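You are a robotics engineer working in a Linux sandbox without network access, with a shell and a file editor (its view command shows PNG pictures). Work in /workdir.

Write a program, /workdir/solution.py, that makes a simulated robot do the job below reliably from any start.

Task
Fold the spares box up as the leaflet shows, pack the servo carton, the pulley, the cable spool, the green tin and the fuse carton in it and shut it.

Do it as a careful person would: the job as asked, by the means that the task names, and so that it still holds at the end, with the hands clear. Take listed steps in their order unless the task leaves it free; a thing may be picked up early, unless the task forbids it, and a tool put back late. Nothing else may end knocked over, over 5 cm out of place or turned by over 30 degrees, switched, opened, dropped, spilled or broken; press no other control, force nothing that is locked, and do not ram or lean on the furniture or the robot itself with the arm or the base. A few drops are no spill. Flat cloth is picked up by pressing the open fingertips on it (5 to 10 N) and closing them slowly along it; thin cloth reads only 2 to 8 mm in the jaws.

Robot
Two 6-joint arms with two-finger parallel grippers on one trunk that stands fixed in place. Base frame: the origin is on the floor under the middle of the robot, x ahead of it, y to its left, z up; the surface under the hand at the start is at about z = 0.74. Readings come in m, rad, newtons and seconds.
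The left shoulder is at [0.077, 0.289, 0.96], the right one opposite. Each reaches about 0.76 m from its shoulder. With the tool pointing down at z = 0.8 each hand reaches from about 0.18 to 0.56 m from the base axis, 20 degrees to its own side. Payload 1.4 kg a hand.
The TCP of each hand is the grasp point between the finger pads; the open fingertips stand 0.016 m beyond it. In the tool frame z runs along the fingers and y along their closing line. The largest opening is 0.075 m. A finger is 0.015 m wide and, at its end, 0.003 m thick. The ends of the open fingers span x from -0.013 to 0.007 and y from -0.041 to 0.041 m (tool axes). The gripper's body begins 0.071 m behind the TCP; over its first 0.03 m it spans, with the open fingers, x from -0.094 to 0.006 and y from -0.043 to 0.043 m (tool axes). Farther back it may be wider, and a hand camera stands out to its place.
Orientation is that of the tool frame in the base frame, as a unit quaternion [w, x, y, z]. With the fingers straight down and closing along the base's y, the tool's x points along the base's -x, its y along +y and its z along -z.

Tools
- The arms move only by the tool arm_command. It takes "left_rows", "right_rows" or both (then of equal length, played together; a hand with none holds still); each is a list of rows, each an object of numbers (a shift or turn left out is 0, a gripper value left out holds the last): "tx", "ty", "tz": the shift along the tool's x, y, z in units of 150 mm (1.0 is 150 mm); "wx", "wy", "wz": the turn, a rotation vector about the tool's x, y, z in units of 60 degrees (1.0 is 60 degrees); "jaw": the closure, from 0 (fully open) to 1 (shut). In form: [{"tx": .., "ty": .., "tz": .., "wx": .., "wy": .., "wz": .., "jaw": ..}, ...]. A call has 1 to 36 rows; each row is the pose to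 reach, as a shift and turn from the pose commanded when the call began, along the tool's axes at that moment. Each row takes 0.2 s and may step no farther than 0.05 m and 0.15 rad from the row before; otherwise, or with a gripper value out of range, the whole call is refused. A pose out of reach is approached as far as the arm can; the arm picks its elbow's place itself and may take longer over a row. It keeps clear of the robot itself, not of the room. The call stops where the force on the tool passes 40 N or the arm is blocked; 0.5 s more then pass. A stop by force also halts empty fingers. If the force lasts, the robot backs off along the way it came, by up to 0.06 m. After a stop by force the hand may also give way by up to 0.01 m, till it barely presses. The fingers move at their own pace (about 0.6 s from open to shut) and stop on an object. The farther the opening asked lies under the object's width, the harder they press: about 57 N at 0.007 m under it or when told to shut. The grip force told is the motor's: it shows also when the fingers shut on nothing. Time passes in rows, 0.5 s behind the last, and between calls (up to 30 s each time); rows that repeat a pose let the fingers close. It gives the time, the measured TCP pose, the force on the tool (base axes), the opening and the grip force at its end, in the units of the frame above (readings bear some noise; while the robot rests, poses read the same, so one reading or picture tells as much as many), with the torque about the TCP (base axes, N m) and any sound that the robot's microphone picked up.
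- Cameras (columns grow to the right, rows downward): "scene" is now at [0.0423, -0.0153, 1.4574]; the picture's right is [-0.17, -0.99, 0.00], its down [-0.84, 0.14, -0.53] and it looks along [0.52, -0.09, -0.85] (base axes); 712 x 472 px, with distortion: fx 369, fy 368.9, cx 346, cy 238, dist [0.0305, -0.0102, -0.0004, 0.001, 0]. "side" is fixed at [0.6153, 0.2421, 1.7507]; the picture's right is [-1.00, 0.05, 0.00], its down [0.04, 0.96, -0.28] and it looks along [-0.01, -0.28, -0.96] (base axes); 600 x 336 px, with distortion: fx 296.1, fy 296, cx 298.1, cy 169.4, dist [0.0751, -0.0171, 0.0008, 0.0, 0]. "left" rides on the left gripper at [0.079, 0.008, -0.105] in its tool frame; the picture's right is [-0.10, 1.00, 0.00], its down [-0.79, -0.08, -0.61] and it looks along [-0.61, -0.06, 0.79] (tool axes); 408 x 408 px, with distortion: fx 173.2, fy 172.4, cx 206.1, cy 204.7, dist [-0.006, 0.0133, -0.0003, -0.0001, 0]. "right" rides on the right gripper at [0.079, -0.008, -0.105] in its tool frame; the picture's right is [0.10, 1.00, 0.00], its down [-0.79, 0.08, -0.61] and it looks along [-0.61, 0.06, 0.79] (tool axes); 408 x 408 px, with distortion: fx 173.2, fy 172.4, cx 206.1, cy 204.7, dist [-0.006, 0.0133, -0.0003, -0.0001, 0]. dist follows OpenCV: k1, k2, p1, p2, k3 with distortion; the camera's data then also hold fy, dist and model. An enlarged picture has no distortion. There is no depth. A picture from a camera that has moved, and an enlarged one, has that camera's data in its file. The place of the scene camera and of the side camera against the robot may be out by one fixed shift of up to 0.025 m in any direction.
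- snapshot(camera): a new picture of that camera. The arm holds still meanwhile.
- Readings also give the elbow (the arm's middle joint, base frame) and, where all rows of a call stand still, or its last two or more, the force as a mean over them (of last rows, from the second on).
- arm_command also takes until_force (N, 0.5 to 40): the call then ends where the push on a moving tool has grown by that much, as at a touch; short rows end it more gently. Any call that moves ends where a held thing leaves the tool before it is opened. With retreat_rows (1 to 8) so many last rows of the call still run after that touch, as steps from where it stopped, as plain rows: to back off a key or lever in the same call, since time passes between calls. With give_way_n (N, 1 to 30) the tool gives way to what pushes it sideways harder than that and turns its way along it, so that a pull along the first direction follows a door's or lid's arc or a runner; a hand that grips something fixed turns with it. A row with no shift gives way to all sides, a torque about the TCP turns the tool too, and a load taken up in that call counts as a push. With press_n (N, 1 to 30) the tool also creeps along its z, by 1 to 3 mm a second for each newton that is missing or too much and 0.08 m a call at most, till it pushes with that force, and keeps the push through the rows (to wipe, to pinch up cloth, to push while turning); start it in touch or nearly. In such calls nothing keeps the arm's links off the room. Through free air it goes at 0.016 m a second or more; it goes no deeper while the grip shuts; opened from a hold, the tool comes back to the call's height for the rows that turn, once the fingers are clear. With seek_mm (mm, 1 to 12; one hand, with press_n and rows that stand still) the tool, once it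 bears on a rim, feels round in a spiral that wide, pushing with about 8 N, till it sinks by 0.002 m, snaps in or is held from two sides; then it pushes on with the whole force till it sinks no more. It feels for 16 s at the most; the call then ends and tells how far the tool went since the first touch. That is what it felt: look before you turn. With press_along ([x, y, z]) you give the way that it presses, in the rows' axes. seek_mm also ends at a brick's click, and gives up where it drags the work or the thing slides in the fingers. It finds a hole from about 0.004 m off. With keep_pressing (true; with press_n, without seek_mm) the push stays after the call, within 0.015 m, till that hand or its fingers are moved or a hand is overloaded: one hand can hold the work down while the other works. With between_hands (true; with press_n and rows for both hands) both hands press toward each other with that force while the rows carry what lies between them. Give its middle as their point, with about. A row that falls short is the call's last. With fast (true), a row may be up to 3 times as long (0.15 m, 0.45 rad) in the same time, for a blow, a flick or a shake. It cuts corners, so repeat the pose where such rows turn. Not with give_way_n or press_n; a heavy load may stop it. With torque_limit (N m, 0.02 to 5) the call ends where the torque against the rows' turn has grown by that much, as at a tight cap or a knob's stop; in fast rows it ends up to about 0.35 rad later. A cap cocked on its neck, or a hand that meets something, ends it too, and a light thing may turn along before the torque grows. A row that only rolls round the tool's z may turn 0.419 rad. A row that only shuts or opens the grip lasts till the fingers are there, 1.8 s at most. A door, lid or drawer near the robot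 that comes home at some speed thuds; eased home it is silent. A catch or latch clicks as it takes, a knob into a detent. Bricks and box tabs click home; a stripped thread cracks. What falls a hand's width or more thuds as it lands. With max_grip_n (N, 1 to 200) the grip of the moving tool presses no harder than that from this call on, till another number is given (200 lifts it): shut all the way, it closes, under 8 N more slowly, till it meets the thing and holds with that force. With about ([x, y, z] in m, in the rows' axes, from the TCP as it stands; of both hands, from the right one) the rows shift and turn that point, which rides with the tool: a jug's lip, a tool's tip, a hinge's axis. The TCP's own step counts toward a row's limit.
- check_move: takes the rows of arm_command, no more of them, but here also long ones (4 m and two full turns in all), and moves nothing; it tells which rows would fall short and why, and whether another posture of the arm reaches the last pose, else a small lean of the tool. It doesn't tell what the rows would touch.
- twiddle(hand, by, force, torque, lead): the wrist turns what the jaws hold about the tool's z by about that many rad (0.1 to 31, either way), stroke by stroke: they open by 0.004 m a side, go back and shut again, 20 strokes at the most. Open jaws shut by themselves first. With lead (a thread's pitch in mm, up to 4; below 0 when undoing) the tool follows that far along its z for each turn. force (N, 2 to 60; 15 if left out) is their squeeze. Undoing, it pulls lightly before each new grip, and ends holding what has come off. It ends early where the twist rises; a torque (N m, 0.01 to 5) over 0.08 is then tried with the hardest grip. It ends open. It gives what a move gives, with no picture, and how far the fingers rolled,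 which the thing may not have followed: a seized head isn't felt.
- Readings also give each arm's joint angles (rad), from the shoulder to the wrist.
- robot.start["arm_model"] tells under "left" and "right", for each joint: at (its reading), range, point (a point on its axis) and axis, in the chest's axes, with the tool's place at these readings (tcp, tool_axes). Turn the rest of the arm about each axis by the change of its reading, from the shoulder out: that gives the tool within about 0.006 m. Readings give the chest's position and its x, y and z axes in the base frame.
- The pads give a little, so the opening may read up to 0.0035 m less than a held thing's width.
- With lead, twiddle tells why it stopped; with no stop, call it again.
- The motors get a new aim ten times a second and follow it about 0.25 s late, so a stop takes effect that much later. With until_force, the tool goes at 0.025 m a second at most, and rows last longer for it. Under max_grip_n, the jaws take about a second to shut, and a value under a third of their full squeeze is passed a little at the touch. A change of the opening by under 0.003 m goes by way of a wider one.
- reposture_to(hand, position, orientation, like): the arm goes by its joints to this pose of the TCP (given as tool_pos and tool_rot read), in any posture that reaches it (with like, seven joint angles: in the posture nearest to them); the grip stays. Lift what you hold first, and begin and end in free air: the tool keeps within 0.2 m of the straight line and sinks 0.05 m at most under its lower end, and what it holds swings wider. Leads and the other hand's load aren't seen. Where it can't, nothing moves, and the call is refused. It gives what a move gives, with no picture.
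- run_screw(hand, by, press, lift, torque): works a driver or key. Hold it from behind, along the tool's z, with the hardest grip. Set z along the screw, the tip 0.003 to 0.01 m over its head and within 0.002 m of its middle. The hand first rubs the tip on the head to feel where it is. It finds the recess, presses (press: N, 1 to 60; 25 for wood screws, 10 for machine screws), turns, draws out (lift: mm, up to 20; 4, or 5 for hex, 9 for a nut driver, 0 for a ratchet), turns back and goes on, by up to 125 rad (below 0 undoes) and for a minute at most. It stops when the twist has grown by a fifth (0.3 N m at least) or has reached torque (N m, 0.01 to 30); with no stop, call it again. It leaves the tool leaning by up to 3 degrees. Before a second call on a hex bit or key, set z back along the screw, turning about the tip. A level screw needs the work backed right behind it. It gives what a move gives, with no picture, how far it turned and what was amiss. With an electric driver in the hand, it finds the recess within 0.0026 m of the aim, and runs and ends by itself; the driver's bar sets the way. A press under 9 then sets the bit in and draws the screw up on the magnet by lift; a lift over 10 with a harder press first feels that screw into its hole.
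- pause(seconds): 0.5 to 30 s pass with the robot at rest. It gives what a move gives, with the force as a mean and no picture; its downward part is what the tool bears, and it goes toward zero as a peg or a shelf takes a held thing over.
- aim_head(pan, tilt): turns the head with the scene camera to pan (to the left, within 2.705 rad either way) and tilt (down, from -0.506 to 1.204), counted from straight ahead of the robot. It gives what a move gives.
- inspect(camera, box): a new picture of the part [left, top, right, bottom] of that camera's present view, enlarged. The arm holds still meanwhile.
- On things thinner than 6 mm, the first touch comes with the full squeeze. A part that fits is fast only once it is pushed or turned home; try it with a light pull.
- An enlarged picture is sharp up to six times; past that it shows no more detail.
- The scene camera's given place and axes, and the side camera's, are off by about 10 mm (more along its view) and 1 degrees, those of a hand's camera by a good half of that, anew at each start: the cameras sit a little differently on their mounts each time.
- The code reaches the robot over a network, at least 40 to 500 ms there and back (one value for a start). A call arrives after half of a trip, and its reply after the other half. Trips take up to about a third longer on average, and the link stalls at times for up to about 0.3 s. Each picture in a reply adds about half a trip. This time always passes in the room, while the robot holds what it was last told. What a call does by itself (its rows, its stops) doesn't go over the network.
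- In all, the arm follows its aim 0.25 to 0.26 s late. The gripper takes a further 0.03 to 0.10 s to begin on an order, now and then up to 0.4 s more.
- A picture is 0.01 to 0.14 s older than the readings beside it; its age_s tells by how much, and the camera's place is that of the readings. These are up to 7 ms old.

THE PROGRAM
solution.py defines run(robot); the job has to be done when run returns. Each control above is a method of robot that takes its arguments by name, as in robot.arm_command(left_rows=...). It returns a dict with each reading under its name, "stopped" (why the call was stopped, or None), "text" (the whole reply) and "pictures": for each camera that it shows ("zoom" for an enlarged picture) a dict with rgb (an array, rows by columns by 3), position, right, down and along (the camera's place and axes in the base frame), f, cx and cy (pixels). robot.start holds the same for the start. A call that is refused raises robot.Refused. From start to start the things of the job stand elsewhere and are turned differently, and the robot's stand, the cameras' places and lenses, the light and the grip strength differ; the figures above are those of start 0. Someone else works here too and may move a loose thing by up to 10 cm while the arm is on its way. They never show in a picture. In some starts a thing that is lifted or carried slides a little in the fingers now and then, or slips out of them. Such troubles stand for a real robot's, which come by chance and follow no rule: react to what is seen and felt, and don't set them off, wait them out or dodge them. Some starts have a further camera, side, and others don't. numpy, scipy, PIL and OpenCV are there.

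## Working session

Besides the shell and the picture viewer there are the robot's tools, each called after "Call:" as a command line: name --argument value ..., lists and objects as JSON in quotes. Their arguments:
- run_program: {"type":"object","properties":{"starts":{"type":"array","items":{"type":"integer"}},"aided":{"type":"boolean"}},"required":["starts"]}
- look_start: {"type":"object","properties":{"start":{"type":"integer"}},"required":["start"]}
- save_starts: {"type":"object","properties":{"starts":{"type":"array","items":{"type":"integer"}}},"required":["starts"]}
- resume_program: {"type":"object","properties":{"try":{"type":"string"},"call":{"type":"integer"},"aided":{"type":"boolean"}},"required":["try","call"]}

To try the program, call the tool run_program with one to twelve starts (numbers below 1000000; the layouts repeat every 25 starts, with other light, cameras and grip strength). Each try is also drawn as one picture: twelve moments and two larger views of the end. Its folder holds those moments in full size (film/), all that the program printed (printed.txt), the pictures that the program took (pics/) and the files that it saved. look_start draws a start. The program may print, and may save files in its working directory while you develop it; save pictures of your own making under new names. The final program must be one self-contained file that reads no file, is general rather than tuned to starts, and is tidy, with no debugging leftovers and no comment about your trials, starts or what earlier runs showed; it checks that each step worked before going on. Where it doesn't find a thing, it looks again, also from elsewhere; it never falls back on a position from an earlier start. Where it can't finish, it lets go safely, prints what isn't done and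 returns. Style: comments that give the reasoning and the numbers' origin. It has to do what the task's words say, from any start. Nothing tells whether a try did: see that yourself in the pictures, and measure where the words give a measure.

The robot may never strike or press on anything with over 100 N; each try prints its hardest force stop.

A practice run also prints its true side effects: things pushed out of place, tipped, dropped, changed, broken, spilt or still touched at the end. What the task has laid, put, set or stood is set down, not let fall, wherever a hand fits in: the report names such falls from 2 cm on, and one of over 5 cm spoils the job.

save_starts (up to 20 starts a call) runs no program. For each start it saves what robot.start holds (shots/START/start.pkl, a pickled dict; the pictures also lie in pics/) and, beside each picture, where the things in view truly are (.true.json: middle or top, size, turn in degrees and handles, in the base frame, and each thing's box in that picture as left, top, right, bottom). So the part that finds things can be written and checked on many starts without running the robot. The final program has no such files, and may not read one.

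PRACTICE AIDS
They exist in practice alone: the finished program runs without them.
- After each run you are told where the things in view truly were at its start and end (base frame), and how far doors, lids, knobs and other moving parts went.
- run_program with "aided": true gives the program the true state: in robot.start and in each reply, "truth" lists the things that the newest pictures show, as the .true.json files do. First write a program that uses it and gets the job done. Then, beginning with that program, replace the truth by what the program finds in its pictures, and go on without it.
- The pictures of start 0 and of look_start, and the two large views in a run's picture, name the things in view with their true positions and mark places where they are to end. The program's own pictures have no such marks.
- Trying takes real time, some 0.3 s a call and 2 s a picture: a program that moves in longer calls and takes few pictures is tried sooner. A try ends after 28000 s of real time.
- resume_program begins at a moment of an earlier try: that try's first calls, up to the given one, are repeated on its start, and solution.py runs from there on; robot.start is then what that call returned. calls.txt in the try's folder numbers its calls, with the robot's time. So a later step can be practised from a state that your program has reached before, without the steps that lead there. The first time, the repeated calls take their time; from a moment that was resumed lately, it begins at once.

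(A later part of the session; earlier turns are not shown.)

```bash
cd /workdir; ls dev | head -100; wc -l dev/p*.py
```

```text
a.png
b.png
base.py
cal1.py
cal2.py
cal3.py
cal4.pkl
cal4.py
cal5.py
counter.txt
d0.py
dbg.py
e1.py
e2.py
e3.py
e4.py
e5.py
e6.py
e7.py
e8.py
ed.py
exp1.py
exp2.py
geo.py
kin.py
lg.sh
lib.py
lib_old.py
m0.png
m1.png
m18.png
m9.png
mk.sh
mm.py
mont.py
o1
o2
old
p1_geom.py
p2_box.py
p3_rig.py
p4_cal.py
p4_room.py
p5_plan.py
p6_fold.py
p6_things.py
p7_job.py
p8_pack.py
rect.png
rect.py
s3.py
s5.py
sim2.py
sim4.py
sm.sh
summ.py
t1.py
t10.py
t11.py
t12.py
t13.py
t14.py
t15.py
t16.py
t17.py
t18.py
t19.py
t2.py
t20.py
t21.py
t22.py
t23.py
t24.py
t25.py
t26.py
t27.py
t28.py
t29.py
t3.py
t30.py
t31.py
t32.py
t4.py
t5.py
t6.py
t7.py
t8.py
t9.py
t_ik.py
top.py
vis0.py
   244 dev/p1_geom.py
   265 dev/p2_box.py
   200 dev/p3_rig.py
   153 dev/p4_cal.py
   177 dev/p4_room.py
   401 dev/p5_plan.py
   288 dev/p6_fold.py
   171 dev/p6_things.py
   582 dev/p7_job.py
   246 dev/p8_pack.py
  2727 total
```

```bash
cd /workdir/dev; cat p7_job.py
```

```text
# ---------------------------------------------------------------- the job

# A step that scores this much is done where the box stands.
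EASY = 14.0
# How often one move may fail before the job is given up.
PATIENCE = 3


class Job:
    def __init__(self, rig):
        self.rig, self.angles = rig, {}
        self.box = self.room = self.scene = None
        self.done, self.failures, self.move, self.rolled = set(), {}, None, False
        # Where the things were last seen, and where those that are packed stand in the box.
        self.things, self.packed = {}, {}
        # The tray's pose now and before it was drawn nearer.
        self.tray, self.home, self.drawn = None, None, False

    # ------------------------------------------------------------ looking

    def look_round(self):
        """Finds the blank, calibrates the arms and the scene camera on it, and maps the room."""
        rig = self.rig
        rig.take(rig.robot.aim_head(pan=0.0, tilt=1.0))
        pictures = [rig.picture('scene')]
        rig.play({hand: [Key(parked(hand), 75)] for hand in SIDE}, step=40, hold=1)
        camera, why = pictures[0].told, 'the blank is not in view'
        for _ in range(4):
            pictures.append(rig.picture('scene'))
            before = find_blank(pictures[-1], camera)
            if before is None:
                continue
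            box = camera @ inverse(before.camera)
            box = on_table(*box[:2, 3], yaw_of(box))
            # Till the camera is calibrated, things may stand 35 mm from where they seem to.
            self.room = Room(pictures, camera, box, doubt=35)
            try:
                self.box = calibrate(rig, self.room, box, pictures)
            except Failed as failure:
                why = str(failure)
                log('FAILED', why)
                self.park()
                continue
            pictures.append(rig.picture('scene'))
            after = fit_box(pictures[-1], before.camera, spread(25, 1.5), widest=5)
            corners = [pictures[-1].flat(apply(inverse(fit.camera), RIM[::100])) for fit in (before, after)]
            if after.share > 0.7 and np.abs(corners[0] - corners[1]).max() < 2.5:
                self.scene = self.box @ after.camera
                self.room = Room(pictures, self.scene, self.box)
                self.tray = self.room.tray
                return
            why = 'the blank was moved meanwhile'
            log('FAILED', why)
        raise Failed(why)

    def refresh(self, hand, doubt=None, guesses=({},), mm=8.0, deg=3.0):
        """Measures the box's place, and the creases in doubt, from the hand camera as it stands."""
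        arm = self.rig[hand]
        camera, picture = arm.camera, self.rig.picture(hand)
        doubt = {**{k: 6.0 for k, a in self.angles.items() if a and a != 90}, **(doubt or {})}

        def best_fit(box):
            guess = inverse(box) @ camera
            cov = level_play(guess, mm, deg) + spread(1.0, 0.4)
            return max((fit_box(picture, guess, cov, {**self.angles, **more}, doubt, widest=14) for more in guesses), key=lambda fit: fit.count)

        fit = best_fit(self.box)
        if fit.share < 0.75:
            box = search_box(picture, camera, self.angles, self.box)
            fit = max(fit, fit if box is None else best_fit(box), key=lambda fit: fit.count)
        seen = camera @ inverse(fit.camera)
        # Keep the spot under the fingers exact when the pose is laid flat on the table.
        spot = apply(inverse(seen), [*arm.at[:2, 3], TABLE_Z])
        log('   fit', hand, fit.count, round(fit.share, 2), f'dz{spot[2]:.1f}', *[f"{''.join(w[0] for w in k.split())}{fit.angles[k]:.0f}({fit.doubt[k]:.0f})" for k in doubt if fit.doubt[k] < 0.8 * doubt[k]])
        if fit.count < 120 or fit.share < 0.55:
            raise Failed('the box does not look as it should')
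        self.box = on_table(*(arm.at[:3, 3] - rot(UP, yaw_of(seen)) @ spot)[:2], yaw_of(seen))
        log('   box', self.box[:2, 3], round(yaw_of(self.box), 1))
        return fit

    def view(self, spot, distance):
        """Brings a hand camera to look at a spot (in the box frame); returns that hand."""
        choice = choose(self.rig, self.room, self.box, Ways(viewpoints(np.asarray(spot, float), distance), box_points(self.angles)))
        if choice is None:
            raise Failed('no hand can get a view there')
        self.park(other(choice.hand))
        self.go(choice.hand, choice.way.keys[0].within(self.box))
        return choice.hand

    def relocate(self):
        """Finds the box with the scene camera, and measures it anew from above."""
        picture = self.rig.picture('scene')
        for near in (self.box, None):
            box = search_box(picture, self.scene, self.angles, near)
            if box is not None:
                self.box = box
                hand = self.view([0, 50, 0], 330)
                try:
                    return self.measure(hand)
                except Failed:
                    self.park()
        raise Failed('the box cannot be found')

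    def measure(self, hand):
        """Measures every crease that is free to move and can be made out, trying several shapes where it may have sprung."""
        if 'lid' in self.angles:
            self.measure_lid(hand)
        elif 'back' in self.angles:
            self.measure_back(hand, 33)
        elif 'top' in self.angles and self.angles.get('front') != 90:
            self.measure_front(hand)
        doubt = {name: 15.0 for name, angle in self.angles.items() if angle != 90 and name in (*SIDES, *EARS, *TUCKS)}
        fit = self.refresh(hand, doubt)
        self.angles.update({name: max(0.0, fit.angles[name]) for name in doubt if fit.doubt[name] < 4})

    def measure_front(self, hand):
        shapes = ((0, 25, 0), (15, 28, 0), (38, 28, 0)) + ((52, 45, 8), (52, 52, 45), (52, 48, 63), (89, 76, 104)) * self.rolled
        names = ('front', 'top', 'inner')
        fit = self.refresh(hand, dict.fromkeys(names, 12), [dict(zip(names, shape)) for shape in shapes])
        self.angles.update({name: max(0.0, fit.angles[name]) for name in names})

    def measure_back(self, hand, rest):
        """Finds out whether the tray stands tipped or the lid is in the air, and at what angle."""
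        guesses = [{'floor': a, 'back': 0} for a in (rest, rest + 8)] + [{'floor': 0, 'back': a} for a in (rest, rest / 2, 0)]
        fit = self.refresh(hand, {'floor': 8, 'back': 8}, guesses)
        bend = max(fit.angles['floor'] + fit.angles['back'], 0)
        self.angles.update({'floor': bend, 'back': 0} if fit.angles['floor'] > 12 else {'floor': 0, 'back': bend})

    def measure_lid(self, hand):
        shapes = ((33, 0), (45, 25), (53, 53), (65, 70), (80, 85), (89, 89))
        fit = self.refresh(hand, {'back': 10, 'lid': 10}, [{'back': back, 'lid': lid} for back, lid in shapes])
        self.angles.update({name: max(0.0, fit.angles[name]) for name in ('back', 'lid')})

    # ------------------------------------------------------------ getting about

    def go(self, hand, key, load=None):
        walls, back = box_points(self.angles), inverse(np.eye(4) if self.box is None else self.box)
        travel(self.rig, self.room, hand, key, lambda points: walls.query(apply(back, points))[0], load)

    def park(self, *hands):
        for hand in hands or SIDE:
            if np.abs(gap(self.rig[hand].key.T, parked(hand))[:3]).max() > 10:
                self.go(hand, Key(parked(hand)))

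    def clear(self):
        """Lets go of whatever the hands touch, lifts them off the work and parks them."""
        rig = self.rig
        for hand, arm in rig.arms.items():
            height = arm.at[2, 3] - TABLE_Z
            if height < 110:
                key = Key(arm.at, min(75.0, arm.width + 25) if arm.width > 1 else 0)
                # An arm at full stretch can rise only if it draws in as well.
                inwards = unit((shoulder(hand) - key.T[:3, 3]) * [1, 1, 0])
                ends = [pose(inwards * mm + UP * min(80, 120 - height)) @ key.T for mm in range(0, 61, 10)]
                rig.move(hand, key, key, key, max(ends, key=lambda T: min(0.03, arm.model.slack(arm.model.joints_for(T)))), step=12, hold=1)
            if arm.adrift:
                rig.jump(hand, arm.key.T)
        self.park()

    def take_hold(self, hand, key, grip=200):
        """Comes down to a key in the box frame, and either grips the wall there or presses on the card."""
        rig, key = self.rig, key.within(self.box)
        rig.move(hand, key.raised(40), key.raised(8), key.raised(0), step=14)
        if key.jaw == ASTRIDE:
            rig.grip(hand, 0, 5, max_grip_n=grip)
        # In some postures the joints' friction reads as 20 N and trips the force stop; a lighter press has to do then.
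        for part in (1, 0.75, 0.55):
            stopped = rig.move(hand, Key(key.T, 0 if key.jaw == ASTRIDE else key.jaw, key.load[:3] * part), step=14, hold=1)
            T(self, hand, 'holds')
            if not stopped:
                return
        raise Failed(f'the {hand} hand could not take hold of the box')

    def let_go(self, hand, jaw, rise=70):
        key = self.rig[hand].key.raised(0)
        self.rig.move(hand, key, *[key.with_jaw(jaw)] * 3, key.raised(rise).with_jaw(jaw), hold=1)

    def begin(self, choice, doubt=None):
        """Brings the hand over its work and looks at it, with the other one parked or holding the box."""
        hand, helper, planned = choice.hand, other(choice.hand), self.box

        def look(which):
            fit = self.refresh(which, doubt)
            if np.linalg.norm(apply(self.box, RIM[::100]) - apply(planned, RIM[::100]), axis=1).max() > 45:
                raise Failed('the box is not where it was')
            return fit

        if choice.helps:
            self.park(hand)
            self.go(helper, choice.helps[0].keys[0].within(self.box))
            look(helper)
            self.take_hold(helper, choice.helps[0].keys[1])
        else:
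            self.park(helper)
        self.go(hand, choice.way.keys[0].within(self.box))
        return look(hand)

    def end(self, choice):
        self.let_go(other(choice.hand), choice.helps[0].keys[1].jaw)

    def slide(self, path):
        """Drags the box along these poses, taking a new grip where an arm's range ends."""
        rig, grips = self.rig, slide_grips(self.angles, (0, -15, 15, -30, 30), (0, -30, 30))
        while len(path) > 1:
            best = None
            for hand, arm in rig.arms.items():
                margins = np.minimum.accumulate(grips.margins(arm.model, self.room, path))
                values = np.where(margins >= TIGHT, margins - grips.cost + 4 * np.arange(len(path))[:, None], -np.inf)
                values[0], values[-1] = -np.inf, values[-1] + 8
                end, way = np.unravel_index(values.argmax(), values.shape)
                if values[end, way] > (best.score if best else -np.inf):
                    best, last = Choice(values[end, way], hand, grips.ways[way]), end
            if best is None:
                raise Failed('no hand can slide the box on')
            hand, key = best.hand, best.way.keys[1]
            self.begin(best)
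            self.take_hold(hand, key, 40)
            # The table's friction is 0.4 of the press.
            drag = -0.4 * key.load[2] * unit(path[last][:3, 3] - path[0][:3, 3] + 1e-6)
            if rig.move(hand, *[Key(box @ key.T, None, key.load[:3] + drag) for box in path[1:last + 1]], step=12, turn=4, hold=1):
                raise Failed('the box would not slide')
            T(self, hand, f'slid {last}/{len(path) - 1}')
            self.box, path = path[last], path[last:]
            rig.move(hand, Key(rig[hand].at))
            self.let_go(hand, key.jaw)
            self.refresh(hand)

    def pending(self):
        """The moves that are left, in the leaflet's order; those of one group may go in any order."""
        done, tipped_up = self.done, self.angles.get('floor', 0) > 0
        tucks = [name for name in TUCKS if name not in done]
        groups = [[name for name in group if name not in done] for group in (SIDES, EARS, ['top'], ['front'])]
        # Wings and flap are folded while the tray stands tipped and the lid lies on the table.
        groups += [['back'] * bool(tucks and not tipped_up), tucks, ['floor'] * bool(tucks or tipped_up)]
        groups += [[name for name in group if name not in done] for group in (['things'], THINGS, ['tray'], ['lid'])]
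        return [group for group in groups if group]

    def next_move(self):
        """The easiest of the next moves and how to do it; the box is slid to a better place first if that helps."""
        names, *later = self.pending()
        steps = {name: self.packing(name) if name in THINGS else plan_step(name, self.angles) for name in names}
        for name, step in steps.items():
            step.shuffled(self.failures.get(name, 0))

        def easiest():
            choices = {name: step.choose(self.rig, self.room, self.box) for name, step in steps.items()}
            # The box fills up as it is packed, so there the hardest thing goes first.
            self.move = (min if names[0] in THINGS else max)(names, key=lambda name: choices[name].score if choices[name] else -np.inf)
            return choices[self.move]

        choice = easiest()
        # The flat blank has nothing to grip, so it is slid as little as may be.
        flat = all(self.angles.get(side, 0) <= 55 for side in SIDES)
        if choice is None or choice.score < (3 if flat or self.move in THINGS else EASY):
            ahead, then = dict(self.angles), []
            for group in [] if flat else [names] + [group for group in later if group[0] in LEAVES][:2]:
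                then += [plan_step(name, ahead) for name in group if group is not names]
                for done in group:
                    ahead.update(LEAVES.get(done, {}))
            slides = (Shifts if flat else Slides)(self.rig, self.room, self.box, self.angles, slide_grips(self.angles, (0, -30, 30), (0,)))
            path, scores = best_place(self.rig, self.room, slides, list(steps.values()), then, 0.1 if flat else 0.004)
            if path is not None and (choice is None or (scores.min() if self.move in THINGS else scores.max()) > choice.score + 2):
                self.slide(path)
                choice = easiest()
        if choice is None:
            raise Failed(f'no hand can get at the {self.move}')
        log('==', self.move, choice.hand, round(choice.score), 'cost', round(choice.way.cost, 1), [(round(w.cost, 1), w.keys[1].jaw) for w in choice.helps], 't', round(self.rig.reply['time_s']))
        return choice

    def work(self):
        """Does all moves. After a failure the hands are cleared and the box is measured anew."""
        lost = False
        while self.pending():
            try:
                if lost:
                    self.clear()
                    self.relocate()
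                    lost = False
< truncated lines 281-301 >
...36.2, *TUCK[name])
        elif name in EARS:
            self.ear(name, choice)
        elif name in THINGS:
            self.pack(name, choice)
        elif name == 'top':
            self.crease(name, choice, 50.4, 22)
        else:
            {'front': self.front, 'back': self.back, 'floor': self.lay_down, 'lid': self.shut}[name](choice)

    # ------------------------------------------------------------ folding

    def stroke(self, hand, s, length, rest, tilts):
        """Lifts a flap from its rest by tilting the hand. Returns the hand's tilt, or None if it was stopped."""
        rig, arm, press = self.rig, self.rig[hand], s.press

        def span(tilt):
            rise = min(length, s.inset * sin(max(tilt, 0)) + length * sin(rest))
            return s.inset * cos(tilt) + max(1.5, math.sqrt(length ** 2 - rise ** 2))

        # The jaws take up their slack under a light press, since tips that slide under load trip the
        # force stop. The squeeze acts against the pinning tip's friction, about half of the press.
        reach, shove = span(0), press / 4 if rest < 15 else 0
        if (rig.move(hand, s.key(-3, 75, press=0, above=8), s.key(-3, 75, press=0, above=3), s.key(-3, 75, press=0),
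                     *[s.key(-3, 75, press=6)] * 2, *[s.key(-3, reach, reach - 2, press=6)] * 4, s.key(-3, reach, reach - 2, press=press / 1.5),
                     *[s.key(-3, reach, reach - 2, shove=shove)] * 2, *[s.key(-3, reach, reach - 9, shove=shove)] * 2,
                     step=14, max_grip_n=0.46 * press + shove / 2)):
            T(self, hand, 'stopped')
            return None
        short = min(0.0, arm.width + 1.5 - span(0))
        stopped = rig.move(hand, *[s.key(t, span(t), span(t) + short - 9, shove=shove) for t in tilts])
        T(self, hand, f'stroke {span(tilts[-1]):.0f}')
        return None if stopped else tilts[-1]

    def press_over(self, hand, s, bend):
        """Presses a standing flap over, with the inner tip far enough in for the flap's edge to pass."""
        rig = self.rig
        angles = np.linspace(90, bend, 6)
        if not rig.move(hand, s.key(0, 75, press=0, above=8), s.key(0, 75, press=0), *[s.key(0, 75, press=10)] * 2,
                        *[s.over(a, min(s.press, a / 7)) for a in angles], step=3, turn=4, hold=1, max_grip_n=20):
            rig.pause(SET)
        T(self, hand, f'over {bend:.0f}')
        rig.move(hand, s.over(120, 10), s.over(90, 8), s.key(10, 75, press=4), step=6)

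    def crease(self, name, choice, length, least, bend=None):
        """Folds a flap that lies on the table till it rests at 'least' degrees or more.

        With a bend, it is stood up and then pressed over that far, which has to be done at least once.
        """
        rig, hand, s = self.rig, choice.hand, choice.way.straddle
        creases = {name: 15, 'inner': 10} if name == 'top' else {name: 15}
        self.angles.setdefault(name, 0.0)
        fit, presses, best = self.begin(choice, creases), 0, 0
        for _ in range(14):
            self.angles.update({k: max(0.0, fit.angles[k]) for k in creases})
            rest = self.angles[name] + 0.87 * self.angles['inner'] if name == 'top' else self.angles[name]
            log('  rest', round(rest), changes(rig.reply))
            # Pressing it over again adds less each time, so the demand eases.
            if rest >= least - 2 * max(presses - 1, 0) and (presses or not bend):
                return
            if presses > 2 and rest < best + 1.5:
                break
            best = max(best, rest)
            if bend and rest > 50:
                s = s.moved(min(1.45 * length, 71 - length * cos(rest)), self.box)
                rig.move(hand, s.key(0, 75, press=0, above=55), s.key(0, 75, press=0, above=20))
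                self.press_over(hand, s, bend)
                self.angles[name], presses = bend * KEPT, presses + 1
            else:
                s = s.moved(min(68.5 - length * cos(rest), 75 - length), self.box)
                rig.move(hand, s.key(-3, 75, press=0, above=20))
                # While the flap is flat, only the pad's last 3 mm bear on it, so that stroke is short. The
                # wall top shares its bend with the inner wall, and needs a long one to keep any of it.
                tilts = (0, 3, 6, 10, 14, 18) if rest < 6 else (2, 8, 13, 19, 25, 30)
                tilt = self.stroke(hand, s, length, rest, tilts if bend else (*tilts, tilts[-1] / 2 + 18, 37)) or 0
                if not tilt:
                    s.press = 19.0
                self.angles[name] = min(rest + 15, 45) if bend else self.angles[name] + 8
                # Under about 25 degrees of rest, closing the jaws only drags the box along.
                if bend and tilt and rest > 22 and not rig.move(hand, s.closed(30), s.closed(34), step=3, hold=2):
                    self.angles[name] = 60
                if tilt and (self.angles[name] == 60 or not bend):
                    rig.pause(SET / 2)
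                    T(self, hand, 'held')
                rig.move(hand, s.key(tilt, 75, press=8), s.key(tilt / 3, 75, press=0, above=3))
            rig.move(hand, s.key(0, 75, press=0, above=70), hold=1)
            fit = self.refresh(hand, creases, [{}, {name: rest}])
        raise Failed(f'the {name} would not fold')

    def ear(self, name, choice):
        rig, hand, side = self.rig, choice.hand, PANELS[name][0]
        self.angles.setdefault(name, 0.0)
        self.angles[side] = min(self.begin(choice).angles[side], 89)
        keys = [key.within(self.box) for key in ear_keys(name, self.angles[side], choice.way.lean, choice.way.rolls, 10)[0]]
        stopped = rig.move(hand, keys[0].raised(50), *keys, hold=1)
        T(self, hand, 'bent')
        if stopped or rig[hand].lag > 18:
            raise Failed(f'the {name} jammed')
        rig.settle(hand, 2.5)
        rig.pause(SET)
        T(self, hand, 'held')
        rig.move(hand, keys[9].raised(0), keys[8].raised(0), keys[8].raised(60), hold=1)
        self.end(choice)
        fit = self.refresh(hand, {name: 15}, [{name: angle} for angle in (88, 45, 0)])
        T(self, hand, 'left')
        # An ear that is well in hardly shows against the card behind it.
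        self.angles[name] = fit.angles[name] if fit.doubt[name] < 5 else 88
        if self.angles[name] < 65:
            raise Failed(f'the {name} sprang back')

    def front(self, choice):
        """Raises the front wall, rolls its top and the inner wall over the ears, and gets the tabs into their slots."""
        self.begin(choice)
        for _ in range(3):
            if self.angles.get('front', 0) < 27:
                self.raise_front(choice.hand, choice.way.shape)
        if self.angles['front'] < 27:
            raise Failed('the front wall would not stay up')
        clicks = self.rig.clicks
        self.roll_front(choice.hand, choice.way.shape)
        locked = self.lock_front(choice, clicks + 2)
        if not locked:
            raise Failed('the tabs did not click home')
        self.angles.update(LEAVES['front'])

    def raise_front(self, hand, shape):
        rig, keys = self.rig, [key.within(self.box) for key in front_keys(RAISE, *shape)]
        rig.move(hand, keys[0].raised(50), keys[0], step=12, hold=1, max_grip_n=200)
        rig.settle(hand)
        if rig.move(hand, *keys[1:], step=6, hold=1):
            raise Failed('the front wall would not rise')
        T(self, hand, 'lift')
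        rig.pause(SET / 2)
        start = front_keys(ROLL, *shape)[0].within(self.box)
        rig.move(hand, *[key.raised(0).with_jaw(30) for key in keys[-2:3:-1]], keys[4].raised(50).with_jaw(30), start.raised(40), hold=1)
        self.measure_front(hand)
        T(self, hand, 'lifted')

    def astride(self, shape, z, opening, press=0.0):
        return front_keys([(-71 + opening / 2, z, 0, -press, 0, opening)], *shape)[0].within(self.box)

    def roll_front(self, hand, shape):
        """Ends with the doubled wall between the fingers, near its foot."""
        rig, arm = self.rig, self.rig[hand]
        keys = [key.within(self.box) for key in front_keys(roll_path(self.angles), *shape)]
        rig.move(hand, keys[0].raised(40), keys[0], step=12, hold=1, max_grip_n=200)
        rig.settle(hand)
        self.rolled = True
        for k, key in enumerate(keys[1:-3]):
            if rig.move(hand, key, step=8, hold=1):
                raise Failed('the front wall would not roll')
            tab(self, hand, f'key {k + 1}')
        for _ in range(5):
            rig.move(hand, *keys[-3:-1], step=6, hold=1)
            height = arm.at[2, 3] - TABLE_Z
            tab(self, hand, 'down')
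            # High up, a squeeze bends the inner wall down, so that the hand gets lower next time. Low down,
            # the tabs scrape over the floor, and they jam there unless the hand rises as it closes.
            rig.move(hand, self.astride(shape, min(height - 4, 38) if height > 25 else max(height + 8, 15), 10), step=3, hold=2)
            tab(self, hand, 'closed')
            if height <= 25 and arm.width < 15:
                return
            rig.move(hand, keys[-3].raised(height - 31), step=6)
        raise Failed('the inner wall would not go down')

    def lock_front(self, choice, clicks):
        """Squeezes the doubled wall till both tabs have clicked, if need be with the other hand pressing on its top."""
        rig, hand, helper, shape = self.rig, choice.hand, other(choice.hand), choice.way.shape

        def squeeze(*forces):
            for force in forces:
                if rig.clicks >= clicks:
                    return
                rig.move(hand, self.astride(shape, 13, 10, 5).with_jaw(0 if force else 13), step=3, hold=6, max_grip_n=force or 200)
                tab(self, hand, f'SQUEEZE {force}')

        squeeze(*((0, 14, 24, 36, 200, 14) if VARIANT() % 2 else (0, 14)))
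        self.end(choice)
        if rig.clicks < clicks:
            self.box = pose(self.box[:3, 1] * (self.box[:3, 1] @ (rig[hand].at - rig[hand].key.T)[:3, 3])) @ self.box
            above, key = (key.within(self.box) for key in choice.helps[1].keys)
            self.go(helper, above)
            rig.move(helper, key.raised(12), hold=1)
            rig.settle(helper)
            rig.move(helper, key.raised(2), *[key.raised(0).towards(key, part) for part in (0.3, 0.6, 1)], step=4, hold=4)
            tab(self, helper, 'PRESSED')
            squeeze(24, 36, 200, 14, 0, 24, 200, 0)
            rig.move(helper, key.raised(0), above, hold=1)
        for jaw in (13, ASTRIDE):
            rig.grip(hand, jaw, 2, max_grip_n=200)
        rig.move(hand, rig[hand].key.raised(70), hold=1)
        tab(self, hand, 'left')
        return rig.clicks >= clicks

    def tip(self, choice, turns):
        """Takes the tray through these angles by a side wall. It may turn in the pinch; then it is put back."""
        rig, hand, G = self.rig, choice.hand, choice.way.G
        self.begin(choice)
        key = tipping(G, turns[0]).with_jaw(30).within(self.box)
        rig.move(hand, key.raised(50), key.raised(0), hold=1)
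        rig.settle(hand, 2.5)
        rig.grip(hand, 0, 6, max_grip_n=200)
        for start, deg in zip(turns, turns[1:]):
            rig.move(hand, *[tipping(G, a).within(self.box) for a in np.linspace(start, deg, 9)[1:]], turn=5, hold=1)
            T(self, hand, f'tipped {deg}')
            self.angles.update({'floor': deg, 'back': 0})
            if deg == max(turns):
                rig.pause(SET)
            elif deg > start:
                reached = self.refresh(hand, {'floor': 10}, [{'floor': deg * part} for part in (1, 0.6, 0.2)]).angles['floor']
                if reached < deg - 8:
                    rig.move(hand, *[tipping(G, a).within(self.box) for a in np.linspace(deg, deg - reached, 4)], turn=5)
                    break
        key = rig[hand].key.raised(0)
        rig.move(hand, key, *[key.with_jaw(30)] * 3, key.raised(70).with_jaw(30), hold=1)
        self.measure_back(hand, 33)
        T(self, hand, 'left')

    def back(self, choice):
        """Bends the back wall's crease by tipping the tray up. It stays tipped, with the lid flat on the table."""
        if not self.angles.get('floor'):
            self.tip(choice, TIP_TURNS)
        if not self.angles['floor']:
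            raise Failed('the back wall would not stay bent')

    def lay_down(self, choice):
        if self.angles['floor']:
            self.tip(choice, (self.angles['floor'], 0))
        if self.angles['floor']:
            raise Failed('the box would not stand level')

    def lower(self, hand, key):
        """Pushes down to a key, harder and harder. Tells whether the hand got there."""
        for more in (0, 2.5, 5, 8):
            stopped = self.rig.move(hand, Key(key.T, 0, key.load[:3] - more * UP), step=6, hold=2)
            watch(self, hand)
            T(self, hand, f'lower {more}')
            if stopped or (self.rig[hand].at - key.T)[2, 3] < 4:
                return not stopped
        return False

    def shut(self, choice):
        rig, hand, helper = self.rig, choice.hand, other(choice.hand)
        log('shut', choice.way.shape, ints(choice.helps[0].keys[1].T[:3, 3]), ints(10 * choice.helps[0].keys[1].T[:3, 0]), ints(10 * choice.helps[0].keys[1].T[:3, 2]), {k: round(v) for k, v in self.angles.items() if v != 90})
        self.angles.setdefault('lid', 0.0)
        self.begin(choice, {'back': 8, 'lid': 8})
        T(self, helper, 'helper')
        keys = [key.within(self.box) for key in shut_keys([(min(self.angles['back'], 33), 16, 0), *SHUT], *choice.way.shape)]
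        rig.move(hand, keys[0].raised(0), hold=1)
        rig.settle(hand, 2.5)
        self.angles.update(back=53, lid=53)
        rig.move(hand, *keys[1:9], step=10, hold=1)
        watch(self, hand)
        T(self, hand, 'rise 115')
        for key in keys[9:-1]:
            if not self.lower(hand, key):
                raise Failed('the lid jammed')
        T(self, helper, 'helper')
        hold = rig[helper].key.raised(0)
        rig.move(helper, hold, Key(hold.T @ pose([0, 0, -25]), 0), Key(pose(40 * UP) @ hold.T @ pose([0, 0, -25]), 0), step=8, hold=1)
        watch(self, hand)
        T(self, hand, 'alone')
        self.lower(hand, keys[-1])
        self.angles.update(LEAVES['lid'])
        self.park(helper)
        for f in (8, 14):
            rig.move(hand, Key(keys[-1].T, 0, -f * UP), hold=2)
            watch(self, hand)
            T(self, hand, f'press {f}')
        rig.pause(SET)
        for up in (0, 8, 20, 70):
            rig.move(hand, keys[-1].raised(up), step=8, hold=1)
            watch(self, hand)
            T(self, hand, f'up {up}')
        self.angles.update(back=53, lid=53)
        rig.move(hand, keys[-1].raised(150), hold=1)
        for _ in range(2):
            rig.pause(8)
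            watch(self, hand)
            T(self, hand, 'left')
        if LAST.get('lid', 0) + LAST.get('back wall', 0) < 172:
            raise Failed('the lid sprang open')
```

```bash
cd /workdir/dev; sed -n 278,305p p7_job.py; cat lg.sh; cat sm.sh; cat d0.py; cat e2.py e3.py
```

```text
                    self.clear()
                    self.relocate()
                    lost = False
                self.move = self.pending()[0][0]
                if self.move in ('things', 'tray'):
                    {'things': self.get_ready, 'tray': self.put_back_tray}[self.move]()
                else:
                    self.do(self.next_move())
                self.done.add(self.move)
                keep(self.move.replace(' ', '_'), self)
            except Failed as failure:
                self.failures[self.move], lost = self.failures.get(self.move, 0) + 1, True
                if self.move in THINGS:
                    self.done.discard('things')
                log('FAILED', failure, changes(self.rig.reply))
                if self.failures[self.move] > PATIENCE:
                    raise

    def do(self, choice):
        name = self.move
        if name in SIDES:
            self.crease(name, choice, 45, 77.5, 145)
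        elif name in TUCKS:
            self.crease(name, choice, 35.2 if name == 'flap' else 36.2, *TUCK[name])
        elif name in EARS:
            self.ear(name, choice)
        elif name in THINGS:
            self.pack(name, choice)
#!/bin/sh
# lg.sh run_start [width]
d=$(ls -d /workdir/runs/$1* | tail -1); cat $d/log.txt | grep -v '^   box\|^blank' | sed 's/  */ /g' | cut -c1-${2:-170}
#!/bin/sh
# one line per try of a run
for d in /workdir/runs/$1_*; do echo "$(basename $d): $(grep '^==\|^FAILED\|^CRASH\|Failed\|Error\|^place\|^DONE' $d/log.txt | sed 's/^== //; s/ cost .* t / t/; s/) (.*/)/; s/left /L/; s/right /R/; s/ left / l/; s/ right / r/' | cut -c1-${2:-70} | tr '\n' '|')"; done

# ---- debugging helpers (not part of the final program)
import pickle,os,glob
np.set_printoptions(precision=1,suppress=True,linewidth=220)
def log(*a):
    with open('log.txt','a') as f: print(*a,file=f)
def truth_of(r): return {t['name'].replace('spares box ',''):t for t in r.get('truth',[])}
def true_box(r):
    b=truth_of(r)['spares box']
    return on_table(b['centre'][0]*1000,b['centre'][1]*1000,b['yaw'])
def angles_of(r):
    T=truth_of(r)
    s=' '.join(f"{''.join(w[0] for w in n.split())}={t['now']:.0f}" for n,t in T.items() if 'now' in t and abs(t['now'])>.5)
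    if 'spares box' in T:
        b=T['spares box'];s+=f" box{np.array(b['centre'])*1000} y{b['yaw']:.0f} t{b['tilt']}"
    return s
CALLS=[0]
class Counted:
    def __init__(s,robot): s.r=robot;s.start=robot.start;s.Refused=robot.Refused
    def __getattr__(s,n):
        def f(**k):
            CALLS[0]+=1;r=getattr(s.r,n)(**k)
            for l in r['text'].split('\n'):
                if any(w in l for w in('sound','click','heard','thud','short','reach')): log('   !!',CALLS[0],l[:200])
            return r
        return f
def say(tag,g,B,*hs):
    I=inverse(B)
    log(f"[{CALLS[0]}] {tag} t={g.reply.get('time_s')}",*[f"{h[0]} at{apply(I,g[h].at[:3,3])} aim{apply(I,g[h].key.T[:3,3])} F{B[:3,:3].T@g[h].force} w{g[h].width:.1f}" for h in hs],angles_of(g.reply),(g.reply['stopped'] or '')[:60])
def P(B,tip,z,x): return B@pose(tip,axes(z,x))
CAMS={}
def look(g,cam,p,size):
    if cam not in CAMS: CAMS[cam]=g.picture(cam)
    c=CAMS[cam];X=apply(inverse(c.told),p);u,v=c.pixels(X);k=size/2/X[2]*c.f[0];W,H=c.size;a=k*W/H
    r=g.robot.inspect(camera=cam,box=[int(max(0,u-a)),int(max(0,v-k)),int(min(W,u+a)),int(min(H,v+k))])
    if 'truth' in r: g.reply=dict(g.reply,truth=r['truth'])
def save(name,g,**more):
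    pickle.dump(({h:(dict(a.__dict__,model=None,key=(a.key.T,a.key.jaw,a.key.load)),a.model.mount,a.model.x) for h,a in g.arms.items()},CALLS[0],more),open(f'{name}.pkl','wb'));log('saved',name,'after call',CALLS[0])
def load(robot,run,name):
    g=Rig.__new__(Rig);g.robot=Counted(robot);g.reply=robot.start;g.carrying=False
    A,CALLS[0],more=pickle.load(open(f'/workdir/runs/{run}/{name}.pkl','rb'))
    g.arms={}
    for h,(d,m,x) in A.items():
        a=g.arms[h]=Arm.__new__(Arm);a.__dict__.update(d);a.model=ArmModel(h,m);a.model.x=x;a.adrift=d.get('adrift',False)
        k=d.get('key');a.key=Key(k[0],k[1],k[2][:3],k[2][3:]) if k else Key(a.at,d['jaw'])
    return g,more
def tilted(lean,deg): return -UP*cos(deg)-np.array([*lean,0])*sin(deg)
def jsay(tag,g,B,h):
    a=g[h];I=inverse(B)
    log(f"[{CALLS[0]}] {tag} t={g.reply.get('time_s')} at{apply(I,a.at[:3,3])} aim{apply(I,a.key.T[:3,3])} F{B[:3,:3].T@a.force} lag(mrad){1000*(joints_for(h,a.sent)-a.q)}",(g.reply['stopped'] or '')[:40])

DEBUG={}

EX_={}
def tab(j,h,tag):
    t=truth_of(j.rig.reply)
    for k in('front wall','wall top','inner wall','left front ear','right front ear','left side','right side'):
        if k in t: EX_[k]=t[k]['now']
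    f,w,i=[EX_.get(k,0) for k in('front wall','wall top','inner wall')]
    p=apply(panel_poses(dict(front=f,top=w,inner=i))['inner'],[60,-175,1.5]);a=j.rig[h];I=inverse(j.box)
    log(CALLS[0],tag,f'{f:.1f},{w:.1f},{i:.1f} tab {p[1]:.1f} {p[2]:.1f} w{a.width:.1f}',ints(apply(I,a.at[:3,3])[1:]),'F'+ints((I[:3,:3]@a.force)[1:]),'g%.0f'%j.rig.reply[h+'_grip_force'],
        's',*[round(EX_.get(k,0)) for k in('left side','right side')],'c',j.rig.clicks,(j.rig.reply['stopped'] or '')[30:70])

VAR=[]
def VARIANT():
    if not VAR:
        f='/workdir/dev/counter.txt'
        VAR.append(len(open(f).read()));open(f,'a').write('x');log('== VARIANT',VAR[0])
    return VAR[0]
def watch(j,h):
    look(j.rig,'scene',apply(j.box,[0,20,60]),260)
    t=truth_of(j.rig.reply)
    if 'lid' not in t or 'back wall' not in t: peek(j.rig,h)
@guarded
def run(robot):
    j=Job(Rig(Counted(robot)))
    j.look_round();keep('cal',j)
    j.done|={*THINGS,'things','tray'};j.failures['lid']=2
    Step.shuffled=(lambda f: lambda s,n: f(s,0 if n==2 and j.pending()[0]==['lid'] else n))(Step.shuffled)
    j.work()
    log('DONE')
def peek(g,h):
    r=g.robot.inspect(camera=h,box=[90,90,330,310])
    if 'truth' in r: g.reply=dict(g.reply,truth=r['truth'])
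LAST={}
def changes(r):
    T=truth_of(r);o=[]
    for n,t in T.items():
        if 'now' in t and abs(t['now']-LAST.get(n,0))>=2: LAST[n]=t['now'];o.append(f"{''.join(w[0] for w in n.split())}={t['now']:.0f}")
    if 'spares box' in T:
        b=T['spares box'];v=np.r_[np.array(b['centre'])*1000,b['yaw'],b['tilt']]
        if np.abs(v-LAST.get('box',0)).max()>=2: LAST['box']=v;o.append('box '+ints(v))
    return ' '.join(o)
def ints(v): return '('+' '.join(f'{x:.0f}' for x in v)+')'
def T(j,h,tag):
    g=j.rig;a=g[h];I=inverse(j.box)
    log(CALLS[0],tag,'at'+ints(apply(I,a.at[:3,3])),'lag'+ints(I[:3,:3]@(a.key.T-a.at)[:3,3]),'w%.1f'%a.width,'F'+ints(I[:3,:3]@a.force),changes(g.reply),(g.reply['stopped'] or '')[:70])
def keep(name,j,**m):
    d={k:v for k,v in j.__dict__.items() if k not in('rig','room','more')}
    room={k:v for k,v in j.room.__dict__.items() if k not in('field','blocks','reserved')}
    save(name,j.rig,job=d,room=room,clicks=j.rig.clicks,**m)
def load_room(d):
    r=Room.__new__(Room);r.__dict__.update(d);r.height=np.where(r.height==30,-1,r.height)
    r.blocks=[loaded_tray(r.tray)] if r.tray is not None else []
    r.reserved=d.get('reserved',[]);r.raise_field();return r
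def job(robot,run,start,name):
    g,m=load(robot,f'{run:03d}_start{start}',name);j=Job(g);j.__dict__.update(m['job']);j.room=load_room(m['room']);g.clicks=m['clicks'];j.more=m;return j,g
def resync(j):
    """after a replay: take the arms as they are"""
    g=j.rig;g.take(g.robot.start)
    for h,a in g.arms.items():
        a.sent=a.told;a.key=Key(a.at,a.width);a.trim=np.zeros(6);g.jump(h,pose(UP*max(0,830-a.at[2,3]))@a.at)
    j.park();j.relocate();log('resync',{k:round(v) for k,v in j.angles.items()})
def guarded(f):
    def run(robot):
        try: f(robot)
        except Exception as e:
            import traceback;log('CRASH',''.join(l for l in traceback.format_exc().splitlines(True) if '~' not in l and '^' not in l)[-700:])
    return run
def where(j,name):
    t=truth_of(j.rig.reply)
    if name not in t or 'spares box' not in t: return '?'
    p=apply(inverse(true_box(j.rig.reply)),np.array(t[name]['centre'])*1000);return name+ints([*p,wrap(t[name]['yaw']-t['spares box']['yaw']),t[name].get('tilt',0)])
```

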